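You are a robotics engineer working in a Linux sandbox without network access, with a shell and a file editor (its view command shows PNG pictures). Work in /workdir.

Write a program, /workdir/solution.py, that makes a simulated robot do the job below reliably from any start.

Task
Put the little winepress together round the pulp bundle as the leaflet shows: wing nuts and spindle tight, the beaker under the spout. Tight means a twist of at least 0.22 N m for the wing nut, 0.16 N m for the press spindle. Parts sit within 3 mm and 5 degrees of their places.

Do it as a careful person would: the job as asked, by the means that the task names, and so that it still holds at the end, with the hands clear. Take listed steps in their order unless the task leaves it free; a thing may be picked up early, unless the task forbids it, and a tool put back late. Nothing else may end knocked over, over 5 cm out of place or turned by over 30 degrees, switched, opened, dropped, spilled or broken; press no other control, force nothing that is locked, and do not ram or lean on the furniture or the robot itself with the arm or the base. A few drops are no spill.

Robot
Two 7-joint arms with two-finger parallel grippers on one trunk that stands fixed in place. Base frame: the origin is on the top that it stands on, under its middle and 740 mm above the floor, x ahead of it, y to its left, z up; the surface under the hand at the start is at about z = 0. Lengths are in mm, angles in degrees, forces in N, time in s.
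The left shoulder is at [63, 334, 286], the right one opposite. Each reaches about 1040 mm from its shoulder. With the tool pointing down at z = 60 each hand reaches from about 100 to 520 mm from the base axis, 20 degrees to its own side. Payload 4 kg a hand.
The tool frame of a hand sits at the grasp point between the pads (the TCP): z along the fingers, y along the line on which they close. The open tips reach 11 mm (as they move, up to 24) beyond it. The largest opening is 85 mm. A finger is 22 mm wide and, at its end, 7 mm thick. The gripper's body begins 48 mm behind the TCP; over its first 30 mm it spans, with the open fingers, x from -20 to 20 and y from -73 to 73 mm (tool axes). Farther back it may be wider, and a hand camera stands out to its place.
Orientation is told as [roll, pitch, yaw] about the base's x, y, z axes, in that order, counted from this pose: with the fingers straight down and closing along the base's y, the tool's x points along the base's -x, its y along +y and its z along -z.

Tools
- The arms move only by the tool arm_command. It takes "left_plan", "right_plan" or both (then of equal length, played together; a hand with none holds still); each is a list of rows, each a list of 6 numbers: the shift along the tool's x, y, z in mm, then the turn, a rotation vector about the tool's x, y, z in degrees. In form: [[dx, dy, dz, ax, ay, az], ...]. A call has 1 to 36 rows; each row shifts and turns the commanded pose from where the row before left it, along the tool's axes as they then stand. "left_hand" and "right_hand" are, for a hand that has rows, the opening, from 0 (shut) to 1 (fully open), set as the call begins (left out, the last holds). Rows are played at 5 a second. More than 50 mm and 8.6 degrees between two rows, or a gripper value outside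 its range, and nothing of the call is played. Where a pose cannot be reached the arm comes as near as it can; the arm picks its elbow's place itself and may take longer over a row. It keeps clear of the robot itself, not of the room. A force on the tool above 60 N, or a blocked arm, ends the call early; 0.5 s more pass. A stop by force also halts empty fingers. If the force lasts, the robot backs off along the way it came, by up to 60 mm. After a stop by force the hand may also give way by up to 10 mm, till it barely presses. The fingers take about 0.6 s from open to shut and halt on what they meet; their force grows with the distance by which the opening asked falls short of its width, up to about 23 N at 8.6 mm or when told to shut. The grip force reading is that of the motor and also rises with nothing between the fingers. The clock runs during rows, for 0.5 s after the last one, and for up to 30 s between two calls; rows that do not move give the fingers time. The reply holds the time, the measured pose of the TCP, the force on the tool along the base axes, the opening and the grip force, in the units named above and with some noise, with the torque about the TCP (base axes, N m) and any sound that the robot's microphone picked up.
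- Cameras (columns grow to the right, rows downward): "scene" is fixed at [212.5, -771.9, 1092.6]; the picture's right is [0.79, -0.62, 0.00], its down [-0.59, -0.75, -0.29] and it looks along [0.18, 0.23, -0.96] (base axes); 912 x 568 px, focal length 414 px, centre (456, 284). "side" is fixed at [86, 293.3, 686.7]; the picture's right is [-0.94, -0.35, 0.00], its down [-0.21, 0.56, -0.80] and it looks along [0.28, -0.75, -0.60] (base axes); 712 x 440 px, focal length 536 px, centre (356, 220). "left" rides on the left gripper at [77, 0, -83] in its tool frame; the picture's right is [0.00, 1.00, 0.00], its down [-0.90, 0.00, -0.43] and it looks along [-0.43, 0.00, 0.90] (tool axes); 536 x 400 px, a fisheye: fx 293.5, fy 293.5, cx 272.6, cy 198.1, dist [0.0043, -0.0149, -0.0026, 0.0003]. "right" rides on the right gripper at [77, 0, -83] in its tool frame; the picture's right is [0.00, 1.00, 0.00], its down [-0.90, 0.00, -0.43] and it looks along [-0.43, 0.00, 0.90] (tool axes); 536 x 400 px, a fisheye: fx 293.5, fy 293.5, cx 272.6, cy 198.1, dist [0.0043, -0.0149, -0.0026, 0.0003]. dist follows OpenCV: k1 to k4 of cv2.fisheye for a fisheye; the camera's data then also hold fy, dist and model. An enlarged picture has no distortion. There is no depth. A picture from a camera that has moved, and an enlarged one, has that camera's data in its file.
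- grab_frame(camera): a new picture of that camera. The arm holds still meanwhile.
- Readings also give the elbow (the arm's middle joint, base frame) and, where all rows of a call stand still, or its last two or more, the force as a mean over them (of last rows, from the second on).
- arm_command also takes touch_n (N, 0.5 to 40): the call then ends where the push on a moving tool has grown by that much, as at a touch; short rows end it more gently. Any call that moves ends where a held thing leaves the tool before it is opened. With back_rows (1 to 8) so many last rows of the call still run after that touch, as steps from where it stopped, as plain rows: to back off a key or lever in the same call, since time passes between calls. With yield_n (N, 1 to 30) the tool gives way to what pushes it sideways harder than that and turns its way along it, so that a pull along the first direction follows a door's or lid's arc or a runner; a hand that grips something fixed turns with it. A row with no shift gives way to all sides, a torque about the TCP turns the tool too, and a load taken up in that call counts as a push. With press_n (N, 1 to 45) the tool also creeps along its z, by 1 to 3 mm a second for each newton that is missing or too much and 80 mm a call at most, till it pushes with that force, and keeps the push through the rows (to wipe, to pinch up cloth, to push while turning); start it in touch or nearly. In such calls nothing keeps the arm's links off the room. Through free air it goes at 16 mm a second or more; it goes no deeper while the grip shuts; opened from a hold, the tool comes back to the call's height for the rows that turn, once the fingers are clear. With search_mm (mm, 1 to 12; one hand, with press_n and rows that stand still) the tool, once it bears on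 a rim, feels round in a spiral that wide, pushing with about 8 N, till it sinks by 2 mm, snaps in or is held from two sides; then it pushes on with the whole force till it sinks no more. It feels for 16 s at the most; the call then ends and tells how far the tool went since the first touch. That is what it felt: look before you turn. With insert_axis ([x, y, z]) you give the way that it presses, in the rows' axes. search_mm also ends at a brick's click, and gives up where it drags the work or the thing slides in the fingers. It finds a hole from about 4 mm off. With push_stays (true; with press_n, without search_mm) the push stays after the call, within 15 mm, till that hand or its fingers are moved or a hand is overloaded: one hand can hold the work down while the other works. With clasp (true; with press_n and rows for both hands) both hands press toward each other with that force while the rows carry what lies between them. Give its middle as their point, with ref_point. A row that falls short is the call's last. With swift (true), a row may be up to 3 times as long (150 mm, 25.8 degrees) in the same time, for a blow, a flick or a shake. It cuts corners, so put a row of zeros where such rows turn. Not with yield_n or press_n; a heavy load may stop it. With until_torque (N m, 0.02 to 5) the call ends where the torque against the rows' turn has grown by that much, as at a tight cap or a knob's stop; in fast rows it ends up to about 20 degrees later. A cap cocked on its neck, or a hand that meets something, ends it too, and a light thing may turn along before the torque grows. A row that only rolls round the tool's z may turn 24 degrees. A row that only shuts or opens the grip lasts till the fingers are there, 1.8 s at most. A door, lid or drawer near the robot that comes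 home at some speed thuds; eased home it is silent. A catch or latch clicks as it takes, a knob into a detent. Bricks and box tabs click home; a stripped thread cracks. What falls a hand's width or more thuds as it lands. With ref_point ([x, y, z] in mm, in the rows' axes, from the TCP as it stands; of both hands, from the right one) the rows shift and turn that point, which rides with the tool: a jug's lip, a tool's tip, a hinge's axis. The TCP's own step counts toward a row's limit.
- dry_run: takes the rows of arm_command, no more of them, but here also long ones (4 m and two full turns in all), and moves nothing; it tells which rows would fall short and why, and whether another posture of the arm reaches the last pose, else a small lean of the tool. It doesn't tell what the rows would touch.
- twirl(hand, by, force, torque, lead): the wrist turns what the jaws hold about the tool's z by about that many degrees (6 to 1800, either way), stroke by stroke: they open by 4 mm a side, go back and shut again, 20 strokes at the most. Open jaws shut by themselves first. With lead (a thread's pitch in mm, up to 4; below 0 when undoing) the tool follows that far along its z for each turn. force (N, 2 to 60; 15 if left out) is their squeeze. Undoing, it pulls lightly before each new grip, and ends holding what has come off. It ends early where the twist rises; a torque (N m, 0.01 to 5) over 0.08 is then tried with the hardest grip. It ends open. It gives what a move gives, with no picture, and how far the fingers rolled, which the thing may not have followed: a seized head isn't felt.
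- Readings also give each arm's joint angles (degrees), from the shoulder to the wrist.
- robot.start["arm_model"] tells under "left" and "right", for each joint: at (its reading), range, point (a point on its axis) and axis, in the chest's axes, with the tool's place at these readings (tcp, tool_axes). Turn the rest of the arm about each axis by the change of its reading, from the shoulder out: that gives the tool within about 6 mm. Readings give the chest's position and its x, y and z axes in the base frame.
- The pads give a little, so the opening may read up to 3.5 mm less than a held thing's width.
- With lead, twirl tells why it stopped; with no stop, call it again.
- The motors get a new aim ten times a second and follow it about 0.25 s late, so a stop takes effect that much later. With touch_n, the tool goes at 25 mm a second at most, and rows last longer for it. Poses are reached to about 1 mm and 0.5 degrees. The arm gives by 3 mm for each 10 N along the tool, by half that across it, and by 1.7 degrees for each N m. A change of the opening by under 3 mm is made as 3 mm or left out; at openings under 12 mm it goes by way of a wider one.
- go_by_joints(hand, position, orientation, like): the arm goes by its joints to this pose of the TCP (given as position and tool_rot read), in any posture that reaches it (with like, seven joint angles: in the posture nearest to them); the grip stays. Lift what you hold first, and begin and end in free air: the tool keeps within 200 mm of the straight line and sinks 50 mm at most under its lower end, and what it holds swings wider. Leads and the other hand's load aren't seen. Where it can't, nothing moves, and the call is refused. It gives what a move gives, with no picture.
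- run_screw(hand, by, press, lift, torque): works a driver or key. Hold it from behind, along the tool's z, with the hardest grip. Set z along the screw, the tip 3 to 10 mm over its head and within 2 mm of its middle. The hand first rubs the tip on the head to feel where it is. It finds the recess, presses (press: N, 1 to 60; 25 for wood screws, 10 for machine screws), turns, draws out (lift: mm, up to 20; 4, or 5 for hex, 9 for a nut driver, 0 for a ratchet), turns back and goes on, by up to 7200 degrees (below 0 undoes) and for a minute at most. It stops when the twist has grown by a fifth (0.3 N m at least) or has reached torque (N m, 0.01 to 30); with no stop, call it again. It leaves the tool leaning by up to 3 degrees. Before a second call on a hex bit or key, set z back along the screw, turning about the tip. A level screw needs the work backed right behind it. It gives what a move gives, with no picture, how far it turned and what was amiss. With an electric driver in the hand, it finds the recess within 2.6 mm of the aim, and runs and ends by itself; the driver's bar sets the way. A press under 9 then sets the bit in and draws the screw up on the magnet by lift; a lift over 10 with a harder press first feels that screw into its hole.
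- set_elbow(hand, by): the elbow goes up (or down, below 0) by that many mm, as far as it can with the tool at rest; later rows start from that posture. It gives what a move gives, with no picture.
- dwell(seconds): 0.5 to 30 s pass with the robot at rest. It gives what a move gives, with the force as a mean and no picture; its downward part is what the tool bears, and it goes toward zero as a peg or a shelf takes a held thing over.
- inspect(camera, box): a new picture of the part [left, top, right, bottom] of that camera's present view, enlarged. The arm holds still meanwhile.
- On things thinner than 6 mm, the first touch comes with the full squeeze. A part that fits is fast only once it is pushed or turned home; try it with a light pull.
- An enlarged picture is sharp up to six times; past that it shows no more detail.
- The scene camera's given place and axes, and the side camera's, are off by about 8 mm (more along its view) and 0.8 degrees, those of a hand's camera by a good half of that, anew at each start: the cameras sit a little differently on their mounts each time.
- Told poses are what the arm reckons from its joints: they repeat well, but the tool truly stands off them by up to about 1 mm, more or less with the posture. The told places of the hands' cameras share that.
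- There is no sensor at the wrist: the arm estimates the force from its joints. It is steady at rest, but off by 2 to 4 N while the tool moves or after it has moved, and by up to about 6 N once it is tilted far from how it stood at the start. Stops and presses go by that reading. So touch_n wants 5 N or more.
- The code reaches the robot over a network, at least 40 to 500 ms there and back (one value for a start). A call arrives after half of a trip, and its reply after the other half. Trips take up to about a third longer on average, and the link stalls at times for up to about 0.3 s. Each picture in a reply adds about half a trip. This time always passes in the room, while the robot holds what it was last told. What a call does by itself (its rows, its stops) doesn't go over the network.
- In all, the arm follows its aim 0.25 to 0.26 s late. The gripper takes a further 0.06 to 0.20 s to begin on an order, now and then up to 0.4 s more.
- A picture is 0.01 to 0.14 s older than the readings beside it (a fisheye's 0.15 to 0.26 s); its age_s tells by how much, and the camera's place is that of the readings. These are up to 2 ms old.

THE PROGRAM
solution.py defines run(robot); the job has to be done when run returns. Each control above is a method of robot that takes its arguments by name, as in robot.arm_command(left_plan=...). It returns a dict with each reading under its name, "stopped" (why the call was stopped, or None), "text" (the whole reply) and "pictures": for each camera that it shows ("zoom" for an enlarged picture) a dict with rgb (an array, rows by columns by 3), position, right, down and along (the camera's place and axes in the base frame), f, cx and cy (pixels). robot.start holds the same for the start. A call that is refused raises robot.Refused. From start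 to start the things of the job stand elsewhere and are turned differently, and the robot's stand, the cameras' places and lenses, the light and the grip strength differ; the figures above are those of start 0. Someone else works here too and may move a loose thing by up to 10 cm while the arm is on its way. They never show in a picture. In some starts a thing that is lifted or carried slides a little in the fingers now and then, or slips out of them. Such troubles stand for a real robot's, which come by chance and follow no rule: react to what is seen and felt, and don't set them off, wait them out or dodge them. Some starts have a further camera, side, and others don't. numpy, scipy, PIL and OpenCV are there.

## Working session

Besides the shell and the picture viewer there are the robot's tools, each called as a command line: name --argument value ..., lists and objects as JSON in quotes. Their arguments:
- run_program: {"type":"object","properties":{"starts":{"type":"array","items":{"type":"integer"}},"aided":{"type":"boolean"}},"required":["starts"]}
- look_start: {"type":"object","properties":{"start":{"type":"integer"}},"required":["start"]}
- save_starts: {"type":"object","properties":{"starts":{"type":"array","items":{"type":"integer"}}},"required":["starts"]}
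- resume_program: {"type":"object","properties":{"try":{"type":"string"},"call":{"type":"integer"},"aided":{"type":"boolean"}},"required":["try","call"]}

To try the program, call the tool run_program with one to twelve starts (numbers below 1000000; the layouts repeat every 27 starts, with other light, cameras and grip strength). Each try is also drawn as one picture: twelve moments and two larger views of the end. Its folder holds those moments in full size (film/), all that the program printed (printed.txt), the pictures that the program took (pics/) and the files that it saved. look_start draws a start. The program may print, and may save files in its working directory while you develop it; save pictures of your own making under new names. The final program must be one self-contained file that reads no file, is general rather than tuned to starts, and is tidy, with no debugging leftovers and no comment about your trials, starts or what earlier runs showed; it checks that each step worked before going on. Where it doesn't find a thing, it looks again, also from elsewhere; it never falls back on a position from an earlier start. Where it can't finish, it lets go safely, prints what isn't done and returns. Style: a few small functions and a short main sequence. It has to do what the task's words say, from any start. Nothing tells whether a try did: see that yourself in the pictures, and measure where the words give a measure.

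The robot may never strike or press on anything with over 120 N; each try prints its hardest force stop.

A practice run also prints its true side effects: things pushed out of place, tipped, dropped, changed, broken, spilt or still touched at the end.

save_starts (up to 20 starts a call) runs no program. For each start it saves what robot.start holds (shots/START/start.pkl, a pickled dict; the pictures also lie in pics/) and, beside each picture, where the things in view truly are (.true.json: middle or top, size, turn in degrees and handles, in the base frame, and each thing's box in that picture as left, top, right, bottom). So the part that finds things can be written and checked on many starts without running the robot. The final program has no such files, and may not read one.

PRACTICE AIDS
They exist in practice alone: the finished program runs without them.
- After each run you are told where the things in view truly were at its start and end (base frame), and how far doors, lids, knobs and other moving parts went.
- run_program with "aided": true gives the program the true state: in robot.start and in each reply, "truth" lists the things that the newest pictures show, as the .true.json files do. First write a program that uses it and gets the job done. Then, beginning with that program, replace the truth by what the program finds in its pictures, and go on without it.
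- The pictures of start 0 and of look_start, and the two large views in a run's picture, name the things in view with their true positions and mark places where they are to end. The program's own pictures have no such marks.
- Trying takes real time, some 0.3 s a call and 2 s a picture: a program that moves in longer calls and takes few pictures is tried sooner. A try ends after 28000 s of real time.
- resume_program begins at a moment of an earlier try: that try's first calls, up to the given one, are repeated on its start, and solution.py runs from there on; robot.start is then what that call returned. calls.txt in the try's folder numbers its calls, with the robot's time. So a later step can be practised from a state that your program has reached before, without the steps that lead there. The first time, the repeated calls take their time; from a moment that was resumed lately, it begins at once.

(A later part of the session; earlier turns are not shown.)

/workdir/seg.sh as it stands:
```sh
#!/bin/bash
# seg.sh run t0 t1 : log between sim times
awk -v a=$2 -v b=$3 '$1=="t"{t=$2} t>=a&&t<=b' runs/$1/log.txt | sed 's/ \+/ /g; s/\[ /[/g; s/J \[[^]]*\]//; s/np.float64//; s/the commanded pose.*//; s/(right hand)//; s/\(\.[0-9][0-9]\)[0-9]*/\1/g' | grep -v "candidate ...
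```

```bash
cd /workdir && python3 an.py 042 | grep -v "^  bundle0.*\] [0-9.-]* [0-9.]*$" | grep -v "^  hoop0.*\] [0-9.-]* [0-9.]*$" | cut -c1-520
```

```text
042_start113 
  stave6@397: L0.55 L0.55 H0.59 H0.49 put19.2 FEEL(it sank and bears agai) put-0.5 L0.47 off [-0.2 -0.7 0. ] 0.9 0.3
  stave8@469: L0.59 L0.59 H0.65 H0.56 P0.37[0.3, -2.3, -0.1] put-0.2 L0.47 off [0. 0. 0.] 0.1 0.3
  follower0@550: L0.57 L0.58 H0.55 [0.1 -0.0 4.1 0.3 -0.3 0.0] H0.52 put-0.8 L0.53 off [0.7 -0.2 0. ] -0.4 0.1
  nut0@1029: stop L0.48 L0.49 H0.45 H0.46 put-3.5 stop L0.39 L0.39 H0.42 {heard: thud } <stopped in row 7 (right hand): the held thing left the tool;@635> SEARCH found[642 -661 9 90 0 25] stop L0.5 L0.5 H0.45 H0.45 put3.3 stop L0.44 L0.44 H0.47 <the arm has no way there@730> {heard: thud } SEARCH L0.04 SEARCH found[193 -742 9 92 17 106] stop L0.43 L0.44 SEARCH found[191 -738 8 92 21 105] <the fingers missed the nut@955> stop L0.44 L0.44 <the fingers missed the nut@974> stop L0.44 L0.44 H0.47 H0.51 put-1.0 L0.47 L0.
  nut1@1126: stop L0.5 L0.51 H0.45 H0.47 put-3.4 stop L0.48 L0.49 H0.46 H0.45 put-2.2 L0.54 L0.51 H0.46 H0.41 [0.1 -0.0 -0.3 -0.8 -0.0 6.6] put-0.6 L0.46 off [1.1 0.2 0. ] -1.3 0.4
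  tightnut1@1427: L0.51 str12 pr0.49 L0.43 P0.46[0.0, -2.4, -0.1] off [-0.6 0.1 0. ] -1.4 0.6
  spindle0@1467: L0.37 L0.37 H0.37 H0.38 P0.43[1.4, 3.1, 0.1] put2.1 L0.43 off [0.2 -0.5 0. ] 0.5 0.3
  beaker0@1650: L0.44 L0.46 H0.4 H0.44 P0.36[-2.4, 0.6, 0.0] put0.0 L0.51 off [1.3 0.2 0. ] 0.1 0.5
042_start119 
  nut0@670: stop L0.48 L0.5 H0.52 H0.56 put-0.0 L0.52 L0.51 H0.51 H0.49 put1.0 FEEL(it sank and bears agai) L0.46 off [-1. 0.6 0. ] 0.1 0.6
  nut1@750: stop L0.46 L0.47 H0.47 H0.44 put-0.7 L0.48 L0.52 H0.54 H0.48 put4.7 FEEL(it sank and bears agai) put-0.1 L0.47 off [1.2 1. 0. ] -1.1 0.7
042_start120 
  stave1@220: L0.49 L0.5 H0.59 H0.48 [0.7 0.0 1.6 -0.1 -3.7 -0.2] put0.5 L0.42 off [0.1 -0.1 0. ] 0.4 0.3
  stave5@396: L0.54 L0.54 H0.55 H0.59 put14.5 FEEL() put-1.9 H0.58 put-0.3 L0.48 off [-0.2 0.5 0. ] 0.8 0.3
  beam0@617: L0.69 L0.69 H0.65 H0.58 put28.4 FEEL(it sank and bears agai) put-1.0 L0.61 off [0.6 -0.4 0. ] -1.0 0.5
  nut0@686: stop L0.47 L0.48 H0.49 H0.51 put-0.4 L0.53 L0.55 H0.54 H0.52 put3.6 FEEL(it sank and bears agai) put-1.3 L0.46 off [-0.9 0.4 0. ] -0.3 0.7
  nut1@889: stop L0.52 L0.51 H0.47 H0.48 put-1.8 stop L0.4 L0.41 {left the tool; the commanded pose is now the measu} <the fingers missed the nut@741> stop L0.25 L0.51 L0.52 H0.49 H0.49 put5.2 stop L0.4 L0.48 <the fingers missed the nut@803> stop L0.14 L0.42 L0.43 H0.44 H0.51 put-1.5 L0.52 L0.54 H0.52 H0.47 put5.0 FEEL(it sank and bears agai) put0.1 L0.48 off [1.1 0.8 0. ] -1.3 0.5
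  spindle0@1269: stop L0.37 L0.4 H0.33 H0.43 put1.6 L0.39 L0.42 H0.38 [1.4 0.3 -2.7 -1.6 -6.1 0.3] H0.42 put2.0 L0.44 off [0.5 -0.8 0. ] 1.1 1.0
  beaker0@1479: L0.46 L0.46 H0.4 H0.47 put1.0 L0.51 off [1.6 -0.6 0. ] 0.8 0.6 NUDGE L0.43 off [0.9 2.6 0. ] 0.6 0.9 L0.4 off [0.4 -0.4 0. ] 0.3 0.7 L0.52 off [0.5 -0.9 0. ] 0.8 0.7
042_start121 
  beam0@625: L0.65 L0.66 H0.67 H0.6 put29.1 FEEL() put-1.7 H0.61 put-1.1 L0.61 off [-1.2 -0.5 0. ] -1.0 0.3
  nut0@733: stop L0.49 L0.47 H0.46 H0.46 put-1.9 stop L0.42 L0.4 H0.42 H0.48 put-1.8 L0.51 L0.5 H0.53 H0.46 put3.8 FEEL(it sank and bears agai) put-0.8 L0.47 off [-0.6 0. 0. ] 0.0 0.0
  nut1@804: stop L0.42 L0.45 H0.43 H0.46 put-1.4 L0.52 L0.52 H0.48 H0.42 put4.3 FEEL(it sank and bears agai) put-0.6 L0.44 off [0.8 0.3 0. ] -1.6 0.8
  spindle0@1194: stop L0.27 L0.27 H0.28 H0.31 put-1.9 L0.29 L0.29 H0.31 H0.35 P0.31[3.2, 0.9, -0.2] put-0.2 L0.34 off [-1.5 1.2 -0. ] -0.1 0.5
  tightspindle0@1347: L0.4 str12 pr0.9 L0.48 P0.43[-3.1, -1.1, 0.1] off [-0.4 -1.1 0. ] 0.7 1.5
  beaker0@1403: L0.41 L0.42 H0.32 H0.36 put1.2 L0.46 off [-0.9 1.9 0. ] 1.2 0.3 NUDGE L0.35 off [0.1 2.2 0.2] 0.6 1.8 L0.34 off [-0.6 0.3 0.2] 0.6 2.0 L0.45 off [0.6 -0.3 0. ] 1.2 0.3
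042_start122 
  follower0@491: L0.56 L0.55 H0.41 H0.46 put-0.5 L0.48 off [-0.3 -1.7 0. ] -0.2 0.4 NUDGE L0.45 off [-1. -1. 0.] -0.2 0.5 L0.47 off [0.4 0.5 0. ] -0.2 0.5 L0.51 off [0.4 0.3 0. ] -0.1 0.3
  nut0@597: stop L0.49 L0.49 H0.47 H0.53 put-0.5 L0.56 L0.55 H0.5 H0.45 put4.7 FEEL(it sank and bears agai) put0.2 L0.45 off [0.3 -0.4 0. ] -0.3 0.2
  nut1@667: stop L0.46 L0.48 H0.47 H0.52 put-1.9 L0.53 L0.51 H0.47 H0.45 put5.7 FEEL(it sank and bears agai) put0.2 L0.41 off [0.3 -0. 0. ] -0.1 0.3
  spindle0@1163: stop <the spindle cannot be gripped where it lies@992> stop L0.07 <the spindle cannot be gripped where it lies@1022> stop L0.07 L0.24 L0.26 L0.28 L0.34 L0.41 <the spindle cannot be gripped where it lies@1066> stop L0.42 L0.43 H0.44 H0.43 put-0.7 L0.34 L0.35 H0.34 H0.35 P0.47[-0.9, 2.9, 0.6] put3.2 L0.41 off [-7.6 12.5 0. ] -9.2 6.3 <the spindle sits badly@1133> L0.39 L0.37 H0.38 H0.47 put2.2 L0.41 off [1.1 0.3 0. ] 1.3 1.7
042_start123 
  stave4@267: L0.59 L0.57 H0.56 H0.53 [1.0 -0.0 3.9 0.3 -0.9 -0.1] put-0.3 L0.55 off [-1.3 -0.3 0. ] 0.4 1.6
  follower0@452: L0.63 L0.62 H0.57 H0.57 [0.2 -0.0 5.7 -0.2 -0.0 0.1] put-0.3 L0.51 off [-0.9 0.9 0. ] 0.3 0.1
  beam0@495: L0.68 L0.69 <the fingers missed the beam@467> L0.61 L0.71 L0.72 H0.61 H0.59 put-1.4 L0.64 off [0.6 -0.5 0. ] -0.8 0.5
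  spindle0@956: L0.39 L0.4 H0.43 H0.4 [-1.3 0.2 1.6 0.4 -3.7 -0.0] put18.8 FEEL(it sank and bears agai) put1.2 L0.44 off [0.4 -1.4 0. ] 0.9 2.0
  beaker0@1146: L0.51 L0.52 H0.43 H0.45 P0.45[-1.8, 2.3, -0.2] put1.0 L0.52 off [1.7 0.9 0. ] 1.8 0.4 NUDGE L0.45 off [1.7 0.9 0.1] 0.7 0.2 L0.46 off [-0.7 -0.2 0.1] 0.8 0.3 L0.56 off [-0.5 -0. 0. ] 2.1 0.5
042_start124 
  END: stop L0.51 L0.53 H0.48 {heard: thud } <stopped in row 15 (right hand): the held thing left the tool@629> SEARCH {heard: thud, thud} stop L0.16 SEARCH stop L0.12 SEARCH <UP the nut is not to be seen@845>
042_start125 
  stave6@397: L0.47 L0.52 H0.52 H0.51 put15.4 FEEL() put-1.6 H0.55 put0.0 L0.5 off [-0.6 0.1 -0. ] 0.4 0.2
  beam0@568: L0.66 L0.62 H0.66 H0.59 put28.6 FEEL(it sank and bears agai) put-1.4 L0.58 off [-0.4 0.1 0. ] -0.7 0.6
  spindle0@1052: stop <the spindle cannot be gripped where it lies@986> stop L0.33 L0.33 H0.36 H0.31 put0.9 L0.35 L0.37 H0.36 H0.3 P0.39[4.0, -1.3, 0.5] put0.6 L0.37 off [-0. 1. 0.2] 1.7 0.4
  tightspindle0@1193: L0.42 str12 pr0.88 L0.44 P0.45[-3.8, 1.2, -0.5] off [-0.6 -0.5 0. ] 0.6 1.2
042_start126 
  stave7@380: L0.51 L0.5 H0.55 H0.57 P0.34[2.8, -0.5, 0.2] put-0.2 L0.41 off [0.3 1.8 0. ] -0.3 1.8
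  nut0@585: stop L0.49 L0.49 H0.47 H0.52 put-0.7 L0.53 L0.52 H0.51 H0.48 P0.41[2.5, -3.0, -0.0] put4.3 FEEL(it sank and bears agai) put-0.6 L0.46 off [1.4 0.9 0. ] -0.4 0.2
  tightnut1@954: L0.49 str12 pr0.41 L0.43 P0.39[1.4, -2.5, 0.2] off [1.2 0.4 0. ] -1.4 1.0
042_start127 
  beam0@670: L0.69 L0.69 H0.64 H0.56 put28.2 FEEL(it sank and bears agai) put-1.7 L0.61 off [0.1 1.6 0. ] -0.1 1.0
  nut0@759: stop L0.5 L0.51 H0.49 H0.5 put-0.4 L0.51 L0.5 H0.51 H0.48 put5.0 FEEL(it sank and bears agai) put0.3 L0.46 off [-0.8 0.7 0. ] 0.2 0.6
  nut1@848: stop L0.44 L0.46 H0.5 H0.52 put0.4 L0.51 L0.49 H0.5 H0.47 P0.51[0.2, -2.6, -0.1] put4.6 FEEL(it sank and bears agai) put0.2 L0.48 off [0.4 0.2 0. ] -0.5 0.2
  spindle0@1267: L0.43 L0.44 H0.46 H0.43 P0.4[0.2, -1.1, -0.2] put5.6 FEEL(it sank and bears agai) FEEL() H0.48 put4.7 L0.48 P0.41[0.4, 0.9, 0.3] off [0.5 0.9 0. ] -0.0 2.5
042_start128 
  follower0@553: L0.56 L0.57 <the fingers missed the follower@516> L0.07 L0.58 L0.57 H0.51 H0.5 put-0.3 L0.49 off [0.2 0.2 0. ] -0.2 0.1
  nut0@772: stop L0.48 L0.46 H0.47 H0.47 put-1.8 stop L0.39 L0.46 {left the tool; the commanded pose is now the measu} SEARCH found[256 -937 9 90 23 -85] <the nut has slipped out@683> stop L0.44 L0.43 H0.27 [7.6 0.4 -3.6 0.6 9.2 -1.1] H0.29 [14.3 -0.3 5.7 -5.7 8.2 -10.8] H0.29 [16.5 -0.5 -0.9 -6.9 10.2 -13.0] H0.21 put1.1 L0.23 L0.48 L0.48 H0.4 H0.41 put1.7 FEEL(it sank and bears agai) L0.46 off [-0.6 0.7 0. ] -0.5 0.6
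  spindle0@1260: L0.29 L0.31 H0.32 H0.35 P0.39[1.8, 2.3, -0.0] put-0.6 L0.39 off [0.6 0.1 0.2] 1.6 0.2
  beaker0@1797: L0.4 L0.42 {left the tool; the commanded pose is now the measu} H0.19 [-2.7 0.5 0.9 10.7 -54.1 8.6] <the beaker is not held as it should be@1448> SEARCH found[118 -447 0 0 0 0] stop L0.3 L0.33 H0.22 [-3.3 0.4 7.9 0.2 -13.1 -1.1] <the beaker is not held as it should be@1530> H0.24 [-3.3 0.2 7.9 0.3 -12.9 -1.0] put0.1 stop L0.33 L0.33 H0.19 [-3.7 0.3 2.0 0.1 -11.1 1.5] <the beaker is not held as it should be@1573> H0.29 [-5.9 0.3 13.2 -0.3 -17.9 1.1] H0.23 put-5.4 stop L0.31 L0.25 L0.3 L0.27 H0.23 [-3
042_start129 
  stave0@151: L0.57 L0.58 H0.62 H0.54 [0.6 -0.1 4.0 -0.1 1.3 -0.2] P0.42[0.6, 2.3, -0.0] put-0.4 L0.52 off [-0.2 0.9 0. ] -0.5 0.4
  stave1@223: L0.55 L0.54 H0.52 H0.57 put17.9 FEEL() put-0.6 H0.59 put0.1 L0.52 off [0.6 -0.6 0. ] 0.3 0.4
  stave3@291: L0.52 L0.53 H0.63 H0.48 P0.39[-1.0, -2.7, -0.3] put-0.3 L0.5 off [0.1 0. 0. ] 0.0 0.6
  stave4@327: L0.44 L0.46 H0.57 H0.5 P0.37[1.4, 3.3, -0.5] put-0.4 L0.52 off [0.2 -0.5 0. ] 1.7 0.4
  follower0@546: L0.62 L0.62 H0.57 H0.57 put-0.3 L0.48 off [1.3 1.9 -0. ] 0.4 0.1 NUDGE L0.39 off [1.6 2.5 0. ] 0.2 0.4 L0.37 off [0.5 0.4 0. ] 0.3 0.4 L0.5 off [0.3 0.3 0. ] 0.5 0.1
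  nut0@641: stop L0.46 L0.47 H0.48 H0.51 put-0.6 L0.54 L0.54 H0.52 H0.51 [0.0 -0.0 -0.0 0.3 -0.4 4.4] P0.38[-0.7, -3.4, 0.0] put0.5 L0.48 off [-0.8 -0.2 0. ] 0.2 0.8
  nut1@736: stop L0.55 L0.56 H0.51 H0.5 put-0.9 L0.54 L0.54 H0.53 H0.45 put3.3 FEEL() put-0.3 H0.47 P0.49[-1.4, -3.5, 0.4] put5.1 FEEL(it sank and bears agai) put0.7 L0.49 P0.36[-0.3, 2.7, 0.9] off [1.1 -0.4 -0. ] 0.0 1.1
  tightnut1@1092: L0.5 str12 pr0.37 str13 pr0.5 L0.43 P0.53[1.6, -4.5, 0.1] off [-0.8 -0.5 0. ] 1.6 1.0
  spindle0@1159: stop L0.35 L0.39 H0.44 H0.39 put-0.8 L0.31 L0.32 H0.4 H0.4 P0.35[2.3, -1.4, 1.4] put3.6 L0.44 off [0.5 0.1 0.2] 3.0 1.0
  tightspindle0@1298: L0.48 str12 pr1.15 L0.51 P0.38[-4.1, 4.8, -0.4] off [0.5 -1. 0. ] 1.2 1.1
  beaker0@1349: L0.42 L0.4 H0.37 H0.41 put1.9 L0.51 off [2.4 0.1 0.1] 1.7 0.4 NUDGE L0.41 off [2.2 -0.7 0.5] 1.0 2.0 L0.42 off [-0.3 -0.8 0.5] 1.0 2.0 L0.53 off [0. -0. 0.1] 1.8 0.5
```

```bash
cd /workdir && ./seg.sh 042_start120 686 830 170 | grep -v "^ t.*right_hand': 1.0" | head -90
```

```text
locate nut 0.46 [363. -593.3 197.2 -0.6 -0.4 -41. ] moved [-1.8 -0.7 -0.8 -0.5 -0.2 1.6] fit130
press 0.5 moved [-0.3 -0.1 -0.5 -0. -0. -0.3] fit131
offset nut [-0.9 0.4 0. ] -0.3 0.7
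STATE nut0 t 686.0
grip nut stop 0.16 [577.2 -447.3 20.9 0. 0. 128.7] 46
locate nut 0.52 [586.5 -455.8 9.6 90.7 0.6 -135.7] moved [-1.8 1. 3. -0.2 5.5 -6.5] fit132
 t 693.6 3 [576.2 -444.6 77.1 0. 0.1 134.1] err [0.3 -0.3 -0.2 0. 0.2 0.2] F [1.4, 0.4, 1.1] Tz -0.28 w 85.2  
locate nut 0.51 [586.2 -455.7 9.5 90.5 -0.3 -136.1] moved [0.1 -0.1 0.3 -0.2 -0.5 0.8] fit133
 t 695.4 3 [575.1 -444.2 77. 0. 0.1 134.1] err [-0.2 -0.3 -0.6 0. 0.3 -0.1] F [1.3, 0.8, 0.9] Tz -0.27 w 85.2  
 t 696.6 1 {'right_hand': 0.69} [575.1 -444.1 76.9 0. 0.1 134.1] err [-0.3 -0.4 -0.5 0. 0.3 -0.1] F [1.3, 0.8, 1.0] Tz -0.28 w 59.2  
 t 699.7 7 {'touch_n': 10} [574.8 -444.2 21.4 0. 0.1 134.1] err [-0.4 -0.1 0. 0. 0.3 -0.1] F [-1.0, -0.6, 1.4] Tz -0.43 w 59.2  
 t 701.5 1 {'right_hand': 0.0} [574.9 -444.2 21.7 0. 0.1 134.1] err [-0.3 -0.2 -0.3 0. 0.3 -0.1] F [-1.2, -0.4, 1.2] Tz -0.45 w 45.6  
 t 703.9 8 [574.7 -444.5 71.3 0.1 -0.2 134.1] err [-0.2 0.2 0.1 -0.1 -0. -0.1] F [-1.8, -0.9, 0.0] Tz -0.51 w 45.6  
hold nut 0.47 moved [0. 0.2 0. 0.1 0.2 0.1] fit134
 t 710.2 24 [198.2 -886.7 48.2 -0.2 -0.7 60.5] err [0.4 -0.6 0.7 0. -0.1 -0.2] F [-0.5, -0.3, -0.2] Tz -0.22 w 45.6  
hold nut 0.48 moved [0.2 0.1 -0.5 -0.3 -0.3 -0.2] fit135
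 t 711.8 2 [198.3 -885.4 49.3 -0.3 -0.2 60. ] err [-0.2 -0.6 -0.1 -0.2 -0.1 -0. ] F [0.0, -0.9, -0.3] Tz -0.24 w 45.6  
 t 714.3 6 {'touch_n': 8} [198.2 -885. 21.7 -0.2 -0.2 60. ] err [-0.5 -0.4 -4.5 -0.3 -0.1 -0. ] F [-0.7, 0.9, 1.9] Tz -0.38 w 45.6  stopped in row 6 : the force on the to
put short by [-0.8 0.3 1.8 -0.3 0. 0.2] -1.8
 t 715.4 1 {'right_hand': 0.68} [198.1 -885. 21.6 -0.2 -0.2 60. ] err [-0.4 -0.2 0.1 -0.3 -0.1 -0. ] F [-1.0, 0.7, 1.3] Tz -0.36 w 58.4  
 t 717.3 6 [198.2 -885.3 76.8 -0.5 -0. 60. ] err [-0.2 -0.5 -0.1 -0. 0.1 -0. ] F [0.0, 0.5, 0.4] Tz -0.26 w 58.4  
grip nut stop 2.91 [201.4 -880. 23.2 0. 45. 60. ] 46
ELBOW 73 576.0
 t 726.2 0 elbow [202. -880.5 78. 0.3 44.8 60.2] err [-0.1 -0.8 0.2 -0.2 -0.2 -0.1] F [-0.6, 0.9, 1.6] Tz -0.31 w 85.2  
locate nut 0.4 [192.5 -900.6 8.9 90.2 9.4 149.8] moved [-2.6 -0.6 0.7 0.2 -0.2 -9.4] fit136
 t 728.0 3 [204.1 -880.4 77.6 0.1 45.2 60.1] err [-0.4 -0.6 0. -0.1 -0. -0.3] F [-0.2, 1.0, 1.5] Tz -0.29 w 85.2  
locate nut 0.41 [192.8 -900.8 8.3 90.2 -7.1 149.2] moved [-0.2 -0.7 -0.1 0. -0.5 16.5] fit137
 t 729.7 3 [203.9 -881.5 76.7 -0.6 45.1 58.6] err [-0.1 -0.3 0.7 0.1 0.1 0.1] F [-0.8, 0.5, 1.0] Tz -0.37 w 85.2  
 t 731.0 1 {'right_hand': 0.69} [203.9 -881.6 76.7 -0.6 45.1 58.6] err [-0. -0.4 0.8 0.1 0.1 0.1] F [-0.9, 0.4, 1.0] Tz -0.36 w 59.2  
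 t 734.1 8 {'touch_n': 10} [203.9 -880.9 21.6 -0.5 45.1 58.6] err [-0.5 -0. 0.4 0. 0.1 0.1] F [-0.5, -0.5, 2.3] Tz -0.24 w 59.2  
 t 736.3 1 {'right_hand': 0.0} [204. -881.5 24.5 -0.7 45.1 58.5] err [1.9 -0.4 -1.3 0.1 0.1 0.2] F [0.0, -1.1, 0.7] Tz -0.46 w 12.8  stopped in row 1 : the held thing lef
 t 737.5 1 {'right_hand': 0.69} [204. -881.4 24.3 -0.7 45.1 58.5] err [-0.2 0.1 0.1 -0. -0. -0. ] F [-0.4, -0.9, -0.2] Tz -0.39 w 59.2  
 t 739.7 7 [211.9 -868.7 94.7 -0.8 45. 58.5] err [0.1 -0.3 0.6 0.1 -0.1 0. ] F [-1.4, 0.1, 0.4] Tz -0.36 w 59.2  
TROUBLE the fingers missed the nut
grip nut stop 3.08 [204.5 -881.1 22. 0. -45. -120.8] 46
locate nut 0.25 [176.1 -916.5 9.6 90. -12.1 -178.2] moved [6.4 0.4 -21.9 5.2 32.1 4.8] fit138
SCAN nut 0.48 [0.9] [176.1 -916.3 9.1 90.1 18.2 -178.8] fit139
grip nut stop 0.31 [175.7 -900.8 21.3 0. -0. 91.2] 46
locate nut 0.51 [176.4 -915.3 9.1 90.1 17.2 -179. ] moved [-0.3 -0.1 1. 0.1 -0.3 1. ] fit140
 t 759.3 3 [176.5 -900.1 76.2 -0.1 -0.3 91. ] err [0.5 0.1 -0.4 0.1 0. 0.3] F [0.4, -0.8, 1.4] Tz -0.23 w 85.2  
locate nut 0.52 [176.4 -915.7 8.8 90.3 17.2 -178.5] moved [0.1 -0.2 -0.4 0. 0.5 -0. ] fit141
 t 761.2 3 [176. -899.8 75.6 0. 0.3 91.8] err [0.1 0.1 0. 0.1 0.3 0.1] F [-0.4, -0.6, 1.4] Tz -0.22 w 85.2  
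 t 762.5 1 {'right_hand': 0.69} [175.9 -899.9 75.6 0. 0.3 91.8] err [0.2 0.2 0. 0.1 0.3 0.1] F [-0.4, -0.6, 1.4] Tz -0.23 w 59.2  
 t 765.7 7 {'touch_n': 10} [175.9 -899.6 20.3 0.1 0.2 91.8] err [-0.1 0.2 0.3 -0. 0.2 0.1] F [-0.2, 0.1, 1.7] Tz -0.27 w 59.2  
 t 767.5 1 {'right_hand': 0.0} [176.1 -900.4 21.8 0. 0.1 91.8] err [0.7 0.1 -1.2 0.1 0.1 0.1] F [0.9, 0.7, 4.4] Tz -0.27 w 45.2  
 t 769.9 8 [175.9 -900.2 70.9 0. 0.1 91.8] err [0.5 0.2 -0.3 0.1 0.1 0.1] F [-1.1, -0.9, 0.8] Tz -0.42 w 45.2  
hold nut 0.49 moved [0.2 -0. -0.1 0.2 -0. 0. ] fit142
 t 773.4 10 [194.1 -884. 48.5 17.4 -0.4 150.4] err [-0.1 -0.7 0.1 0. -0.1 -0.1] F [-0.3, -0.5, 1.0] Tz -0.25 w 45.2  
hold nut 0.49 moved [0.2 -0. -0.2 -0.1 -0.1 0.1] fit143
 t 775.0 2 [193.7 -885.2 48.5 17.4 -0.3 150.3] err [0.2 -0.4 0.4 -0.1 -0.1 -0.1] F [0.0, -0.6, 0.9] Tz -0.31 w 45.2  
 t 777.2 6 {'touch_n': 8} [194.3 -886.5 28.8 17.3 -0.3 150.4] err [1.3 4.1 -11.2 0. -0.1 -0.1] F [-0.8, 0.0, 1.8] Tz -0.47 w 45.2  stopped in row 6 : the force on the too
put short by [1.4 2.8 -4.6 0. -0. -0. ] 5.2
 t 778.4 1 {'right_hand': 0.68} [193.3 -886.1 28.6 17.3 -0.3 150.4] err [0.3 0.7 0.4 0. -0.1 -0.1] F [-0.1, -0.2, 0.9] Tz -0.54 w 58.4  
 t 780.3 6 [193.6 -885.4 83.7 17.4 -0.2 150.4] err [0.2 -0. 0.1 -0.1 0. -0.1] F [0.3, -0.1, 0.9] Tz -0.27 w 58.4  
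grip nut stop 2.83 [185.5 -884.3 23.2 0. 45. 150. ] 46
ELBOW 95 572.1
 t 789.1 0 elbow [185.7 -884.9 78.1 0.1 44.8 150. ] err [0.2 0.4 0.5 -0.1 -0.2 0. ] F [-1.5, -0.3, 1.1] Tz -0.45 w 85.2  
locate nut 0.4 [198.8 -897.5 8.2 90.2 10.9 -116.1] moved [4.8 -1.3 4.9 -0.2 3.8 -10.9] fit144
 t 790.8 3 [178.4 -886.7 76.5 0.1 45.2 153.8] err [-0.1 -0.3 0.7 -0.2 -0. 0.1] F [0.0, 0.3, 0.9] Tz -0.53 w 85.2  
locate nut 0.48 [198.6 -897.4 7.9 90.3 17.8 -116.5] moved [0.1 -0.3 0.2 0.1 -0.4 -6.9] fit145
 t 792.5 3 [177.9 -887.8 76.1 0.1 45.2 153.7] err [-0.4 0.3 1.2 -0.2 0.2 -0.1] F [0.1, 0.2, 1.2] Tz -0.5 w 85.2  
 t 793.9 1 {'right_hand': 0.69} [177.9 -887.7 76. 0.1 45.2 153.7] err [-0.5 0.3 1.2 -0.2 0.2 -0.1] F [0.1, 0.2, 1.2] Tz -0.49 w 59.2  
 t 797.0 7 {'touch_n': 10} [177.5 -887.7 22. 0. 45.2 153.7] err [-0. 0.4 0.3 -0.1 0.2 -0.1] F [-0.4, -0.5, 1.2] Tz -0.39 w 59.2  
 t 798.7 1 {'right_hand': 0.0} [177.1 -888. 23.5 0. 45. 153.7] err [0.9 0.9 -1. -0.1 -0. -0.1] F [-0.6, 0.2, 4.8] Tz -0.33 w 28.8  
 t 800.1 1 {'right_hand': 0.69} [177.6 -887.4 21.6 0.1 45.2 153.8] err [-0.3 0.1 0.5 -0.1 0.2 -0.1] F [-1.4, -0.3, 0.8] Tz -0.38 w 58.8  
 t 802.1 6 [163.2 -880.1 92.3 0.2 45.1 153.8] err [-0.6 -0.1 0. -0.2 0.1 -0.1] F [-1.0, -0.1, 1.0] Tz -0.34 w 58.8  
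TROUBLE the fingers missed the nut
grip nut stop 3.33 [179.8 -888.1 22.1 -0. -40. -26.5] 46
locate nut 0.14 [201.9 -895. 19.2 73.5 13.8 -121. ] moved [-6.9 9.6 -2. -15.5 -4.9 3.4] fit146
SCAN nut 0.54 [0.8] [216.8 -899.1 8. 90.1 -16.6 -147.6] fit147
grip nut stop 4.32 [205.6 -881.4 22.3 -0. -40. -57.6] 46
locate nut 0.42 [217. -900.4 8.9 89.8 -17.3 -147.6] moved [0.8 0.7 -1.2 -0.3 0. 0.7] fit148
 t 825.2 3 [205.3 -883. 78.5 0.5 -40. -58.1] err [0.1 -0.4 0.3 0.1 0. 0.3] F [-1.2, 1.2, 1.7] Tz -0.41 w 84.8  
locate nut 0.43 [217.2 -900.1 9.2 89.6 -17.3 -147.6] moved [-0.3 0.4 0.1 -0.2 -0. 0.1] fit149
 t 827.0 3 [206.7 -882.3 78.4 -0.4 -39.9 -57. ] err [0. 0.1 0.6 0.1 0.1 -0.2] F [-0.5, 0.8, 1.8] Tz -0.33 w 84.8  
 t 828.2 1 {'right_hand': 0.69} [206.6 -882.3 78.4 -0.4 -39.9 -57. ] err [0.1 0. 0.6 0.1 0.1 -0.2] F [-0.5, 0.8, 1.8] Tz -0.31 w 58.8  
```

```bash
cd /workdir && grep -n "NUT" src/20_shapes.py | head; sed -n '/^NUT/,/^$/p' src/20_shapes.py | head -20; for r in runs/04[012]_start*; do grep -E "^grip nut stop" $r/log.txt | awk -v r=$r '{printf "%s %s\n", r, $0}' | sed 's/ \+/ /g' | cut -c6-; done | awk '{print}' | head -100
```

```text
174:PRESS, STAVE, BEAM, NUT, SPINDLE = press_shape(), stave_shape(), beam_shape(), nut_shape(), spindle_shape()
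041_start106 grip nut stop 3.9 [ 132.8 -439.2 21.1 -0. -40. 81.3] 46
041_start108 grip nut stop 2.58 [ 200.6 -465.6 22.3 0. -45. 90.9] 46
041_start108 grip nut stop 2.99 [ 236. -516.1 21.5 -0. -40. 31.4] 46
041_start109 grip nut stop 2.65 [ 185.8 -601.2 20.7 0. -40. 51.6] 46
041_start109 grip nut stop 2.81 [ 50.9 -668.5 20.9 0. -40. 16.4] 46
041_start109 grip nut stop 3.4 [ 49.1 -665.7 22.9 0. -45. 13. ] 46
041_start109 grip nut stop 3.93 [ 53.3 -661.1 23.5 0. -25. 12. ] 46
041_start109 grip nut stop 2.56 [ 94. -685. 21.9 0. -40. 94.2] 46
041_start110 grip nut stop 0.31 [ 208.7 -710.7 20.1 0. -0. 47.5] 46
041_start110 grip nut stop 2.6 [ 144.4 -903.1 23.2 0. 45. 150. ] 46
041_start110 grip nut stop 0.43 [ 643.5 -715.4 21.5 -0. -0. 119.3] 46
041_start110 grip nut stop 2.63 [ 458.8 -198.1 23.2 0. -45. -120. ] 46
041_start110 grip nut stop 3.5 [ 463.5 -198.9 22.7 0. -45. -120.8] 46
041_start111 grip nut stop 3.28 [ 372.1 -542.4 21.8 -0. -45. 43.9] 46
041_start111 grip nut stop 0.27 [ 474.4 -773.1 21.7 0. -5. 137.1] 46
041_start111 grip nut stop 2.92 [ 82.2 -683.8 23.2 -0. -45. 90. ] 46
041_start111 grip nut stop 0.23 [ 410.6 -527.8 21.4 0. -5. 120.4] 46
041_start111 grip nut stop 2.92 [ 561.5 -525. 23.2 -0. 45. -150. ] 46
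041_start112 grip nut stop 2.9 [ 345.3 -673.4 20.8 0. -40. 42.8] 46
041_start112 grip nut stop 4.24 [ 579.4 -569.8 24.3 0. -25. 165.3] 46
041_start114 grip nut stop 4.41 [ 400.8 -745.6 22.5 0. -40. -106.9] 46
041_start114 grip nut stop 3.13 [ 476. -797.8 22.9 0. -30. -161.6] 46
041_start115 grip nut stop 2.86 [ 357.5 -699.4 22.1 -0. -35. 118.3] 46
041_start115 grip nut stop 0.22 [ 518.3 -637.7 19.9 0. -0. 167.9] 46
041_start115 grip nut stop 2.89 [ 155.1 -909.5 23.2 0. 45. 60. ] 46
041_start116 grip nut stop 3.14 [ 472.7 -707.9 23. -0. -30. 103.8] 46
041_start116 grip nut stop 3.14 [ 581.7 -553.1 20.7 0. -40. -149.8] 46
041_start117 grip nut stop 0.2 [ 354.6 -575.3 28.6 0. -15. 71.8] 16
041_start117 grip nut stop 3.03 [384. -96. 23.2 0. -45. -60. ] 46
041_start117 grip nut stop 4.3 [ 554.1 -527. 23.3 0. -30. -120.6] 46
041_start118 grip nut stop 2.83 [ 101.2 -575.8 21.8 -0. -40. 44. ] 46
041_start118 grip nut stop 2.84 [ 117.2 -782.9 22. 0. -40. -170.3] 46
042_start113 grip nut stop 0.46 [ 191.1 -569.3 23. 0. -15. 61.5] 46
042_start113 grip nut stop 2.61 [ 560.5 -725.7 23.2 0. 45. -180. ] 46
042_start113 grip nut stop 0.63 [ 650.5 -676.7 19.9 0. -0. 122.4] 46
042_start113 grip nut stop 2.72 [ 173.6 -928.1 23.8 0. -40. -180. ] 46
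042_start113 grip nut stop 2.82 [ 210.4 -735. 20.9 0. -35. -166.3] 46
042_start113 grip nut stop 3.95 [ 209.8 -731.8 22.8 0. -30. -165.2] 46
042_start113 grip nut stop 5.56 [ 210. -732.1 22.7 0. -40. -165.4] 46
042_start113 grip nut stop 0.14 [ 564.6 -614.8 20.3 0. -0. 130.3] 46
042_start113 grip nut stop 2.8 [ 169.8 -918. 23.2 0. 45. 60. ] 46
042_start119 grip nut stop 2.85 [ 107.1 -618.8 23.1 0. -40. 146.4] 46
042_start119 grip nut stop 2.51 [ 223.9 -892.8 21.2 0. 45. 172.5] 46
042_start120 grip nut stop 2.7 [ 130. -739.3 22.1 0. -45. 130.9] 46
042_start120 grip nut stop 0.16 [ 577.2 -447.3 20.9 0. 0. 128.7] 46
042_start120 grip nut stop 2.91 [ 201.4 -880. 23.2 0. 45. 60. ] 46
042_start120 grip nut stop 3.08 [ 204.5 -881.1 22. 0. -45. -120.8] 46
042_start120 grip nut stop 0.31 [ 175.7 -900.8 21.3 0. -0. 91.2] 46
042_start120 grip nut stop 2.83 [ 185.5 -884.3 23.2 0. 45. 150. ] 46
042_start120 grip nut stop 3.33 [ 179.8 -888.1 22.1 -0. -40. -26.5] 46
042_start120 grip nut stop 4.32 [ 205.6 -881.4 22.3 -0. -40. -57.6] 46
042_start121 grip nut stop 0.42 [ 136.8 -535. 23.2 -0. -15. 89.5] 46
042_start121 grip nut stop 3.35 [ 213.8 -822.7 23.2 -0. -45. -30. ] 46
042_start121 grip nut stop 4.59 [ 527.7 -674. 22.2 -0. -25. 136.3] 46
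042_start122 grip nut stop 3.5 [ 247.9 -275.2 23.8 0. -45. 95.7] 46
042_start122 grip nut stop 2.87 [482.5 -75.7 23.3 0. -45. 87.4] 46
042_start123 grip nut stop 4.64 [ 191.3 -637.5 22.7 0. -35. -19.1] 46
042_start123 grip nut stop 2.49 [ 517.5 -760.4 22.2 0. 45. -129.7] 46
042_start124 grip nut stop 2.72 [ 544.6 -401.8 22.7 0. 45. -103.4] 46
042_start124 grip nut stop 0.2 [ 506.7 -544.8 20.4 0. -0. 148.1] 46
042_start124 grip nut stop 2.72 [ 228. -734. 161.8 0. 45. 65.9] 46
042_start124 grip nut stop 3.01 [ 228. -734. 161.8 0. -45. -114.1] 46
042_start125 grip nut stop 2.8 [ 353.3 -737.4 22. 0. -40. 159.5] 46
042_start125 grip nut stop 2.63 [ 500.8 -675. 21.3 0. -40. -151.1] 46
042_start126 grip nut stop 2.82 [ 158.3 -567.8 23.9 -0. -35. 44.1] 46
042_start126 grip nut stop 2.87 [ 162.1 -668.7 22. 0. -45. 95.6] 46
042_start127 grip nut stop 2.97 [ 96.1 -852.4 23.3 0. -30. 110.6] 46
042_start127 grip nut stop 4.26 [ 571.1 -576.3 22.4 0. -35. -61.2] 46
042_start128 grip nut stop 0.32 [ 81. -607.4 23.4 0. -10. 72.8] 46
042_start128 grip nut stop 2.67 [ 213.2 -907.6 23.2 0. 45. 150. ] 46
042_start128 grip nut stop 2.32 [ 232.1 -936.4 21.7 0. 45. -175.5] 46
042_start128 grip nut stop 0.77 [ 525.4 -931.4 23.9 -0. 15. 90.8] 46
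042_start128 grip nut stop 2.69 [ 213.2 -919.2 23.2 0. -45. 30. ] 46
042_start129 grip nut stop 4.06 [ 165.9 -642.4 22.5 0. -35. -159.3] 46
042_start129 grip nut stop 2.97 [ 511.2 -523.5 22.7 0. -35. 175.7] 46
```

```bash
cd /workdir && sed -n '/^def nut_shape/,/^def /p' src/20_shapes.py; sed -n '/^def finger_reach/,/^def /p;/^def gripper/,/^def /p' src/20_shapes.py; cat mk.py x7.py; cat mont.py; python3 mont.py 400 3 runs/042_start120/fit13[2678].jpg runs/042_start120/fit14[45].jpg
```

```text
def nut_shape():
    corners = (9, 3), (18.8, 5.5), (22.8, 14.5), (20.8, 22.5), (14.2, 22.7), (9, 13)
    wings = [np.array([(s * x, y, z) for x, z in corners for y in (-2.3, 2.3)]) for s in (-1, 1)]
    return Shape([rod(9.55, 0, 13), *wings], [circle(4.3, 0), circle(4.3, 13), circle(9.55, 13)], spacing=1.5)


def spindle_shape():
def finger_reach(width):
    """How far the fingertips stand out beyond the TCP."""
    return 24.3 - 57 * (1 - np.cos(np.arcsin(width / 114 - 0.099)))


@lru_cache(None)
def gripper(width):
def gripper(width):
    tip, y = finger_reach(width), width / 2
    solids = [box((-20, 20), (-45, 45), (-106, -50)), box((-56, 0), (-19, 19), (-127, -83)),
              box((0, 78), (-45, 45), (-180, -140)), rod(44, -310, -104),
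              np.vstack([box((89, 101), (-15, 15), (-90, -122)), box((30, 80), (-15, 15), (-104, -122))])]
    for s in (-1, 1):
        solids += [np.vstack([box((-11, 11), (s * y, s * (y + 7)), (tip,)),
                              box((-11, 11), (s * y, s * (y + 14)), (tip - 14, tip - 38))]),
                   np.vstack([box((-17, 17), (s * y, s * (y + 26)), (tip - 40,)),
                              box((-19, 19), (s * 5, s * (64 + width / 9)), (-60, -90))])]
    return Shape([], bulk=solids)


def finger_faces(width):
# mk.py run tag -> prints python that restores state
import pickle,sys,numpy as np
def inline(run,tag):
    parts,err,mount,cleared=pickle.load(open(f'runs/{run}/state_{tag}.pkl','rb'))
    L=lambda X:'np.array(%r)'%np.round(X,5).tolist()
    s='def restore(robot):\n    _LOG[0]=None; _KEEP.clear()\n    robot.start.setdefault("pictures",{})\n    if "right" not in robot.start["pictures"] or "right_position" not in robot.start:\n        r=robot.dwell(seconds=0.5); r["pictures"]=robot.grab_frame(camera="right")["pictures"]; robot.start=r\n    b=Bench(robot); View.error=%s; View.mount=%s\n'%(L(err),L(mount))
    for n,X,d,o,se in parts: s+='    p=Part(KINDS[%r],%s); b.parts.append(p); p.done=%r; p.homes=[%s]; p.seat=%s\n'%(n,L(X),d,','.join(map(L,[] if o is None else o if isinstance(o,list) else [o])),None if se is None else L(se))
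    s+='    return b\n'
    return s
if __name__=='__main__': open('st.py','w').write(inline(*sys.argv[1:3]))
def run(robot):
    b = restore(robot); CAP[0] = 2
    sp = b.all('spindle')[0]
    sp.X = pose(565.4, -738.1, 67.6, -49.6, -8.8, 178.6)
    b.first_views = b.overview(); chart = Chart(b.first_views, b.things()); b.table = chart.table; b.open_spots = chart.open_spots(); b.end = 0
    try:
        STEPS[8][1](b)
    except Failed as e: log('GAVE UP', e)
    withdraw(b)
import sys, cv2, numpy as np
def mont(out, ims, cols, w=400):
    cs = []
    for im in ims:
        s = w / im.shape[1]; cs.append(cv2.resize(im, None, fx=s, fy=s, interpolation=cv2.INTER_AREA if s < 1 else cv2.INTER_CUBIC)[:, :w])
    h = max(c.shape[0] for c in cs); cs = [np.pad(c, ((0, h - c.shape[0]), (0, w - c.shape[1]), (0, 0))) for c in cs]
    cs += [0 * cs[0]] * (-len(cs) % cols)
    cv2.imwrite(out, np.vstack([np.hstack(cs[i:i + cols]) for i in range(0, len(cs), cols)]))
if __name__ == '__main__':
    ims = []
    for f in sys.argv[3:]:
        im = cv2.imread(f); cv2.putText(im, f[-22:], (4, 14), 0, 0.45, (255, 255, 0), 1); ims.append(im)
    mont('my/m.png', ims, int(sys.argv[2]), int(sys.argv[1]))
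```

View /workdir/my/m.png

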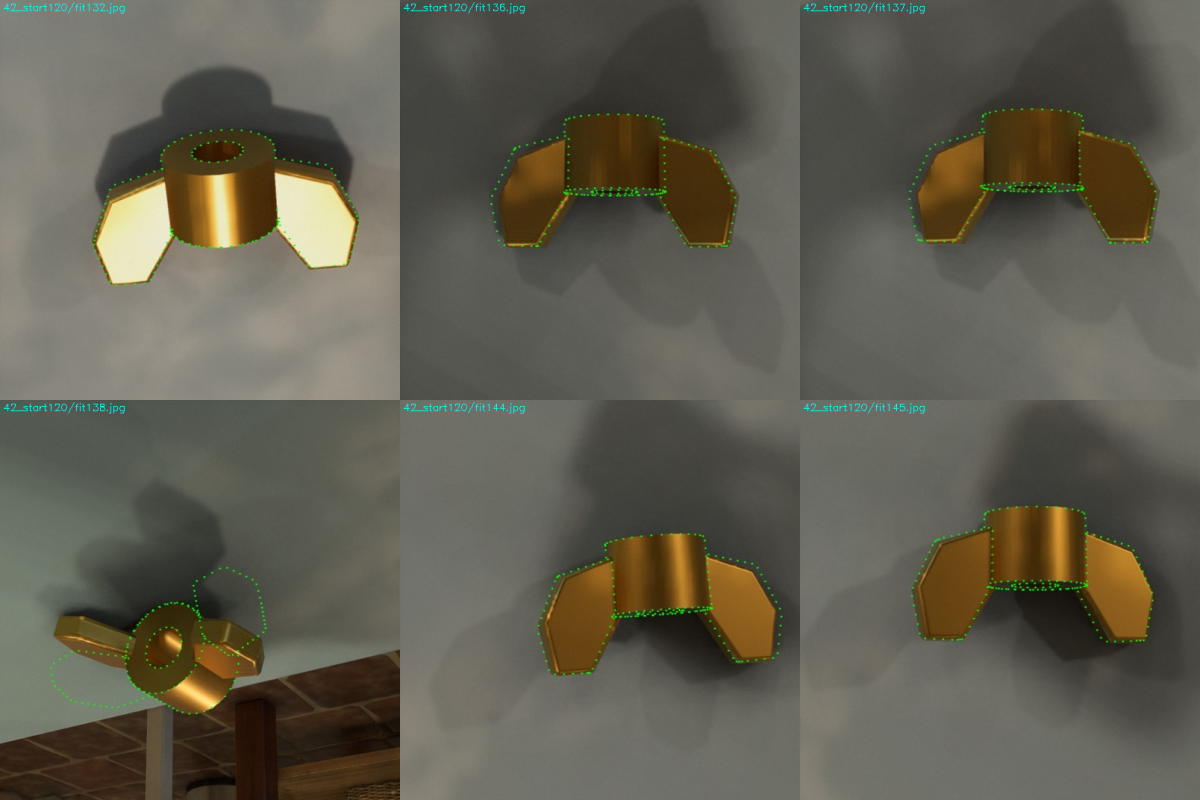

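```bash
cd /workdir && cat ed.py; cat src/10_geometry.py; cat t5.py | head -50; cat src/dev.py
```

```text
def sub(f,a,b,n=1):
    f=[g for g in __import__('glob').glob('/workdir/src/*.py') if g.split('/')[-1].startswith(f)][0]
    s=open(f).read(); assert s.count(a)>=1,(f,a); assert n==0 or s.count(a)==n,(f,a,s.count(a)); open(f,'w').write(s.replace(a,b))
def between(f,a,b,new):
    """replace from a up to (not including) b"""
    f=[g for g in __import__('glob').glob('/workdir/src/*.py') if g.split('/')[-1].startswith(f)][0]
    s=open(f).read(); i=s.index(a); j=s.index(b,i+1) if b else len(s); open(f,'w').write(s[:i]+new+s[j:])
"""Put the little winepress together with the right arm, guided by its hand camera.

Parts are found by matching their edges to pictures. Poses are 4 x 4 matrices; lengths are
in mm and angles in degrees. A part's origin is the middle of its underside.
"""
from collections import namedtuple
from contextlib import suppress
from functools import lru_cache, partial
from itertools import product
from operator import itemgetter

import cv2
import numpy as np
from scipy.optimize import least_squares
from scipy.spatial import ConvexHull
from scipy.spatial.transform import Rotation

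norm = np.linalg.norm
inv = np.linalg.inv


class Failed(Exception):
    """A step did not work; the message says what went wrong."""


class Lost(Failed):
    """A part cannot be found or reached, so that trying again at once is of no use."""


# ---------------------------------------------------------------- geometry

def pose(x=0, y=0, z=0, yaw=0, pitch=0, roll=0):
    T = np.eye(4)
    T[:3, :3] = Rotation.from_euler('xyz', [roll, pitch, yaw], degrees=True).as_matrix()
    T[:3, 3] = x, y, z
    return T


def step(rows):
    """The poses that rows of a shift and a rotation vector stand for."""
    rows = np.asarray(rows, float)
    T = np.zeros(rows.shape[:-1] + (4, 4))
    turns = Rotation.from_rotvec(np.radians(rows[..., 3:]).reshape(-1, 3)).as_matrix()
    T[..., :3, :3] = turns.reshape(rows.shape[:-1] + (3, 3))
    T[..., :3, 3], T[..., 3, 3] = rows[..., :3], 1
    return T


def gap(A, B):
    """The shift and the rotation vector that lead from A to B, in the axes of A."""
    D = inv(A) @ B
    turn = Rotation.from_matrix(D[..., :3, :3]).as_rotvec()
    return np.concatenate([D[..., :3, 3], np.degrees(turn)], -1)


def placed(T, points):
    return points @ np.swapaxes(T[..., :3, :3], -1, -2) + T[..., None, :3, 3]


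def raised(T, by):
    return pose(z=by) @ T


def spun(X, by):
    return np.array([X @ pose(yaw=yaw) for yaw in range(0, 360, by)])


def bearing(v):
    return np.degrees(np.arctan2(v[..., 1], v[..., 0]))


def tilt(T):
    return np.degrees(np.arccos(np.clip(T[..., 2, 2], -1, 1)))


DOWN = pose(pitch=180)
exec(open('dv.py').read())
import sys,types
_LOG[0]=open('/dev/null','w')
def mock(run,tag):
    st=pickle.load(open(f'runs/{run}/state_{tag}.pkl','rb')); View.error,View.mount=st[1],st[2]
    b=Bench.__new__(Bench); b.parts=[]; b.held=None; b.open_spots=[]; b.hand=types.SimpleNamespace(aim=pose(350,-450,300,90)@DOWN)
    for n,X,d,o,s in st[0]:
        p=Part(KINDS[n],X); p.done=d; p.homes=[] if o is None else o if isinstance(o,list) else [o]; b.parts.append(p)
    return b
def jobof(i):
    k=dict(STEPS[i][1].keywords); n,every=k.pop('name'),k.pop('every'); seats=SEATS[n]
    return n,Job(np.concatenate([spun(s,every) for s in seats]),**k)
if __name__=='__main__':
  for d in sorted(glob.glob('runs/026_start*')):
    run=d[5:]; out=[]
    for i,tag in ((6,'beam0'),(8,'tightnut1'),(10,'tightspindle0')):
        if not os.path.exists(f'{d}/state_{tag}.pkl'): continue
        b=mock(run,tag); n,job=jobof(i)
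        for p in b.all(n):
            t=time.time(); g=plan(b,p,job)
            if g is None: out.append(f'{n}:NONE'); continue
            end=g.job.frame(b)@g.seat@inv(p.X)@g.T
            s=f'{n}:{"D" if g.job is job else "S%.0f"%tilt(g.seat)} {g.cost:.1f} l{180-tilt(g.T):.0f}/{180-tilt(end):.0f} {time.time()-t:.0f}s'
            if n=='beaker':
                p.X=b.base.X@g.seat@pose(2,2); g2=plan(b,p,job); s+=f' w{g.width} re:'+('None' if g2 is None else f'{g2.cost:.1f}')
            out.append(s)
    print(run[-2:]," | ".join(out),flush=True)
import pickle, time, os  #dev
np.set_printoptions(precision=1, suppress=True, linewidth=220)  #dev
_LOG = [None]; _KEEP = []  #dev
def log(*a):  #dev
    if _LOG[0] is None: _LOG[0] = open('log.txt', 'w')  #dev
    print(*a, file=_LOG[0], flush=True)  #dev
def show(X): return np.round([*X[:3, 3], *Rotation.from_matrix(X[:3, :3]).as_euler('xyz', degrees=True)], 1)  #dev
def trace(h, n, o):  #dev
    l = h.reply; extra = [x for x in l['text'].split('\n') if not x.startswith(('time', 'left_', 'right_', 'chest', 'right joints', 'left joints'))]  #dev
    log('   t', l['time'], n, o or '', show(h.at @ DOWN), 'err', gap(h.aim, h.at), 'F', l['right_force'], 'Tz', l['right_torque'][2], 'w', l['right_grip_width'], 'J', [round(j) for j in l['right_joint angles']], ' | '.join(extra)[:160])  #dev
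def keep(view, shape, X, others):  #dev
    im = view.lens['rgb'][:, :, ::-1].copy()  #dev
    for u in view.pixels(X, view.edges(shape, X, others)[0]): cv2.circle(im, tuple(int(round(c * 16)) for c in u), 10, (0, 255, 0), -1, cv2.LINE_AA, 4)  #dev
    _KEEP.append(1); cv2.imwrite(f'fit{len(_KEEP):03d}.jpg', im); log('     -> fit%03d' % len(_KEEP))  #dev
def state(b, tag):  #dev
    pickle.dump(([(p.kind.name, p.X, p.done, p.homes, p.seat) for p in b.parts], View.error, View.mount, []), open(f'state_{tag}.pkl', 'wb')); log('STATE', tag, 't', b.hand.reply['time'])  #dev
_search, _N, CAP = Bench.search, [], [7]  #dev
def _capped(self, part):  #dev
    _N.append(1)  #dev
    if len(_N) > CAP[0]: raise Lost('dev cap on searches')  #dev
    return _search(self, part)  #dev
Bench.search = _capped  #dev
```

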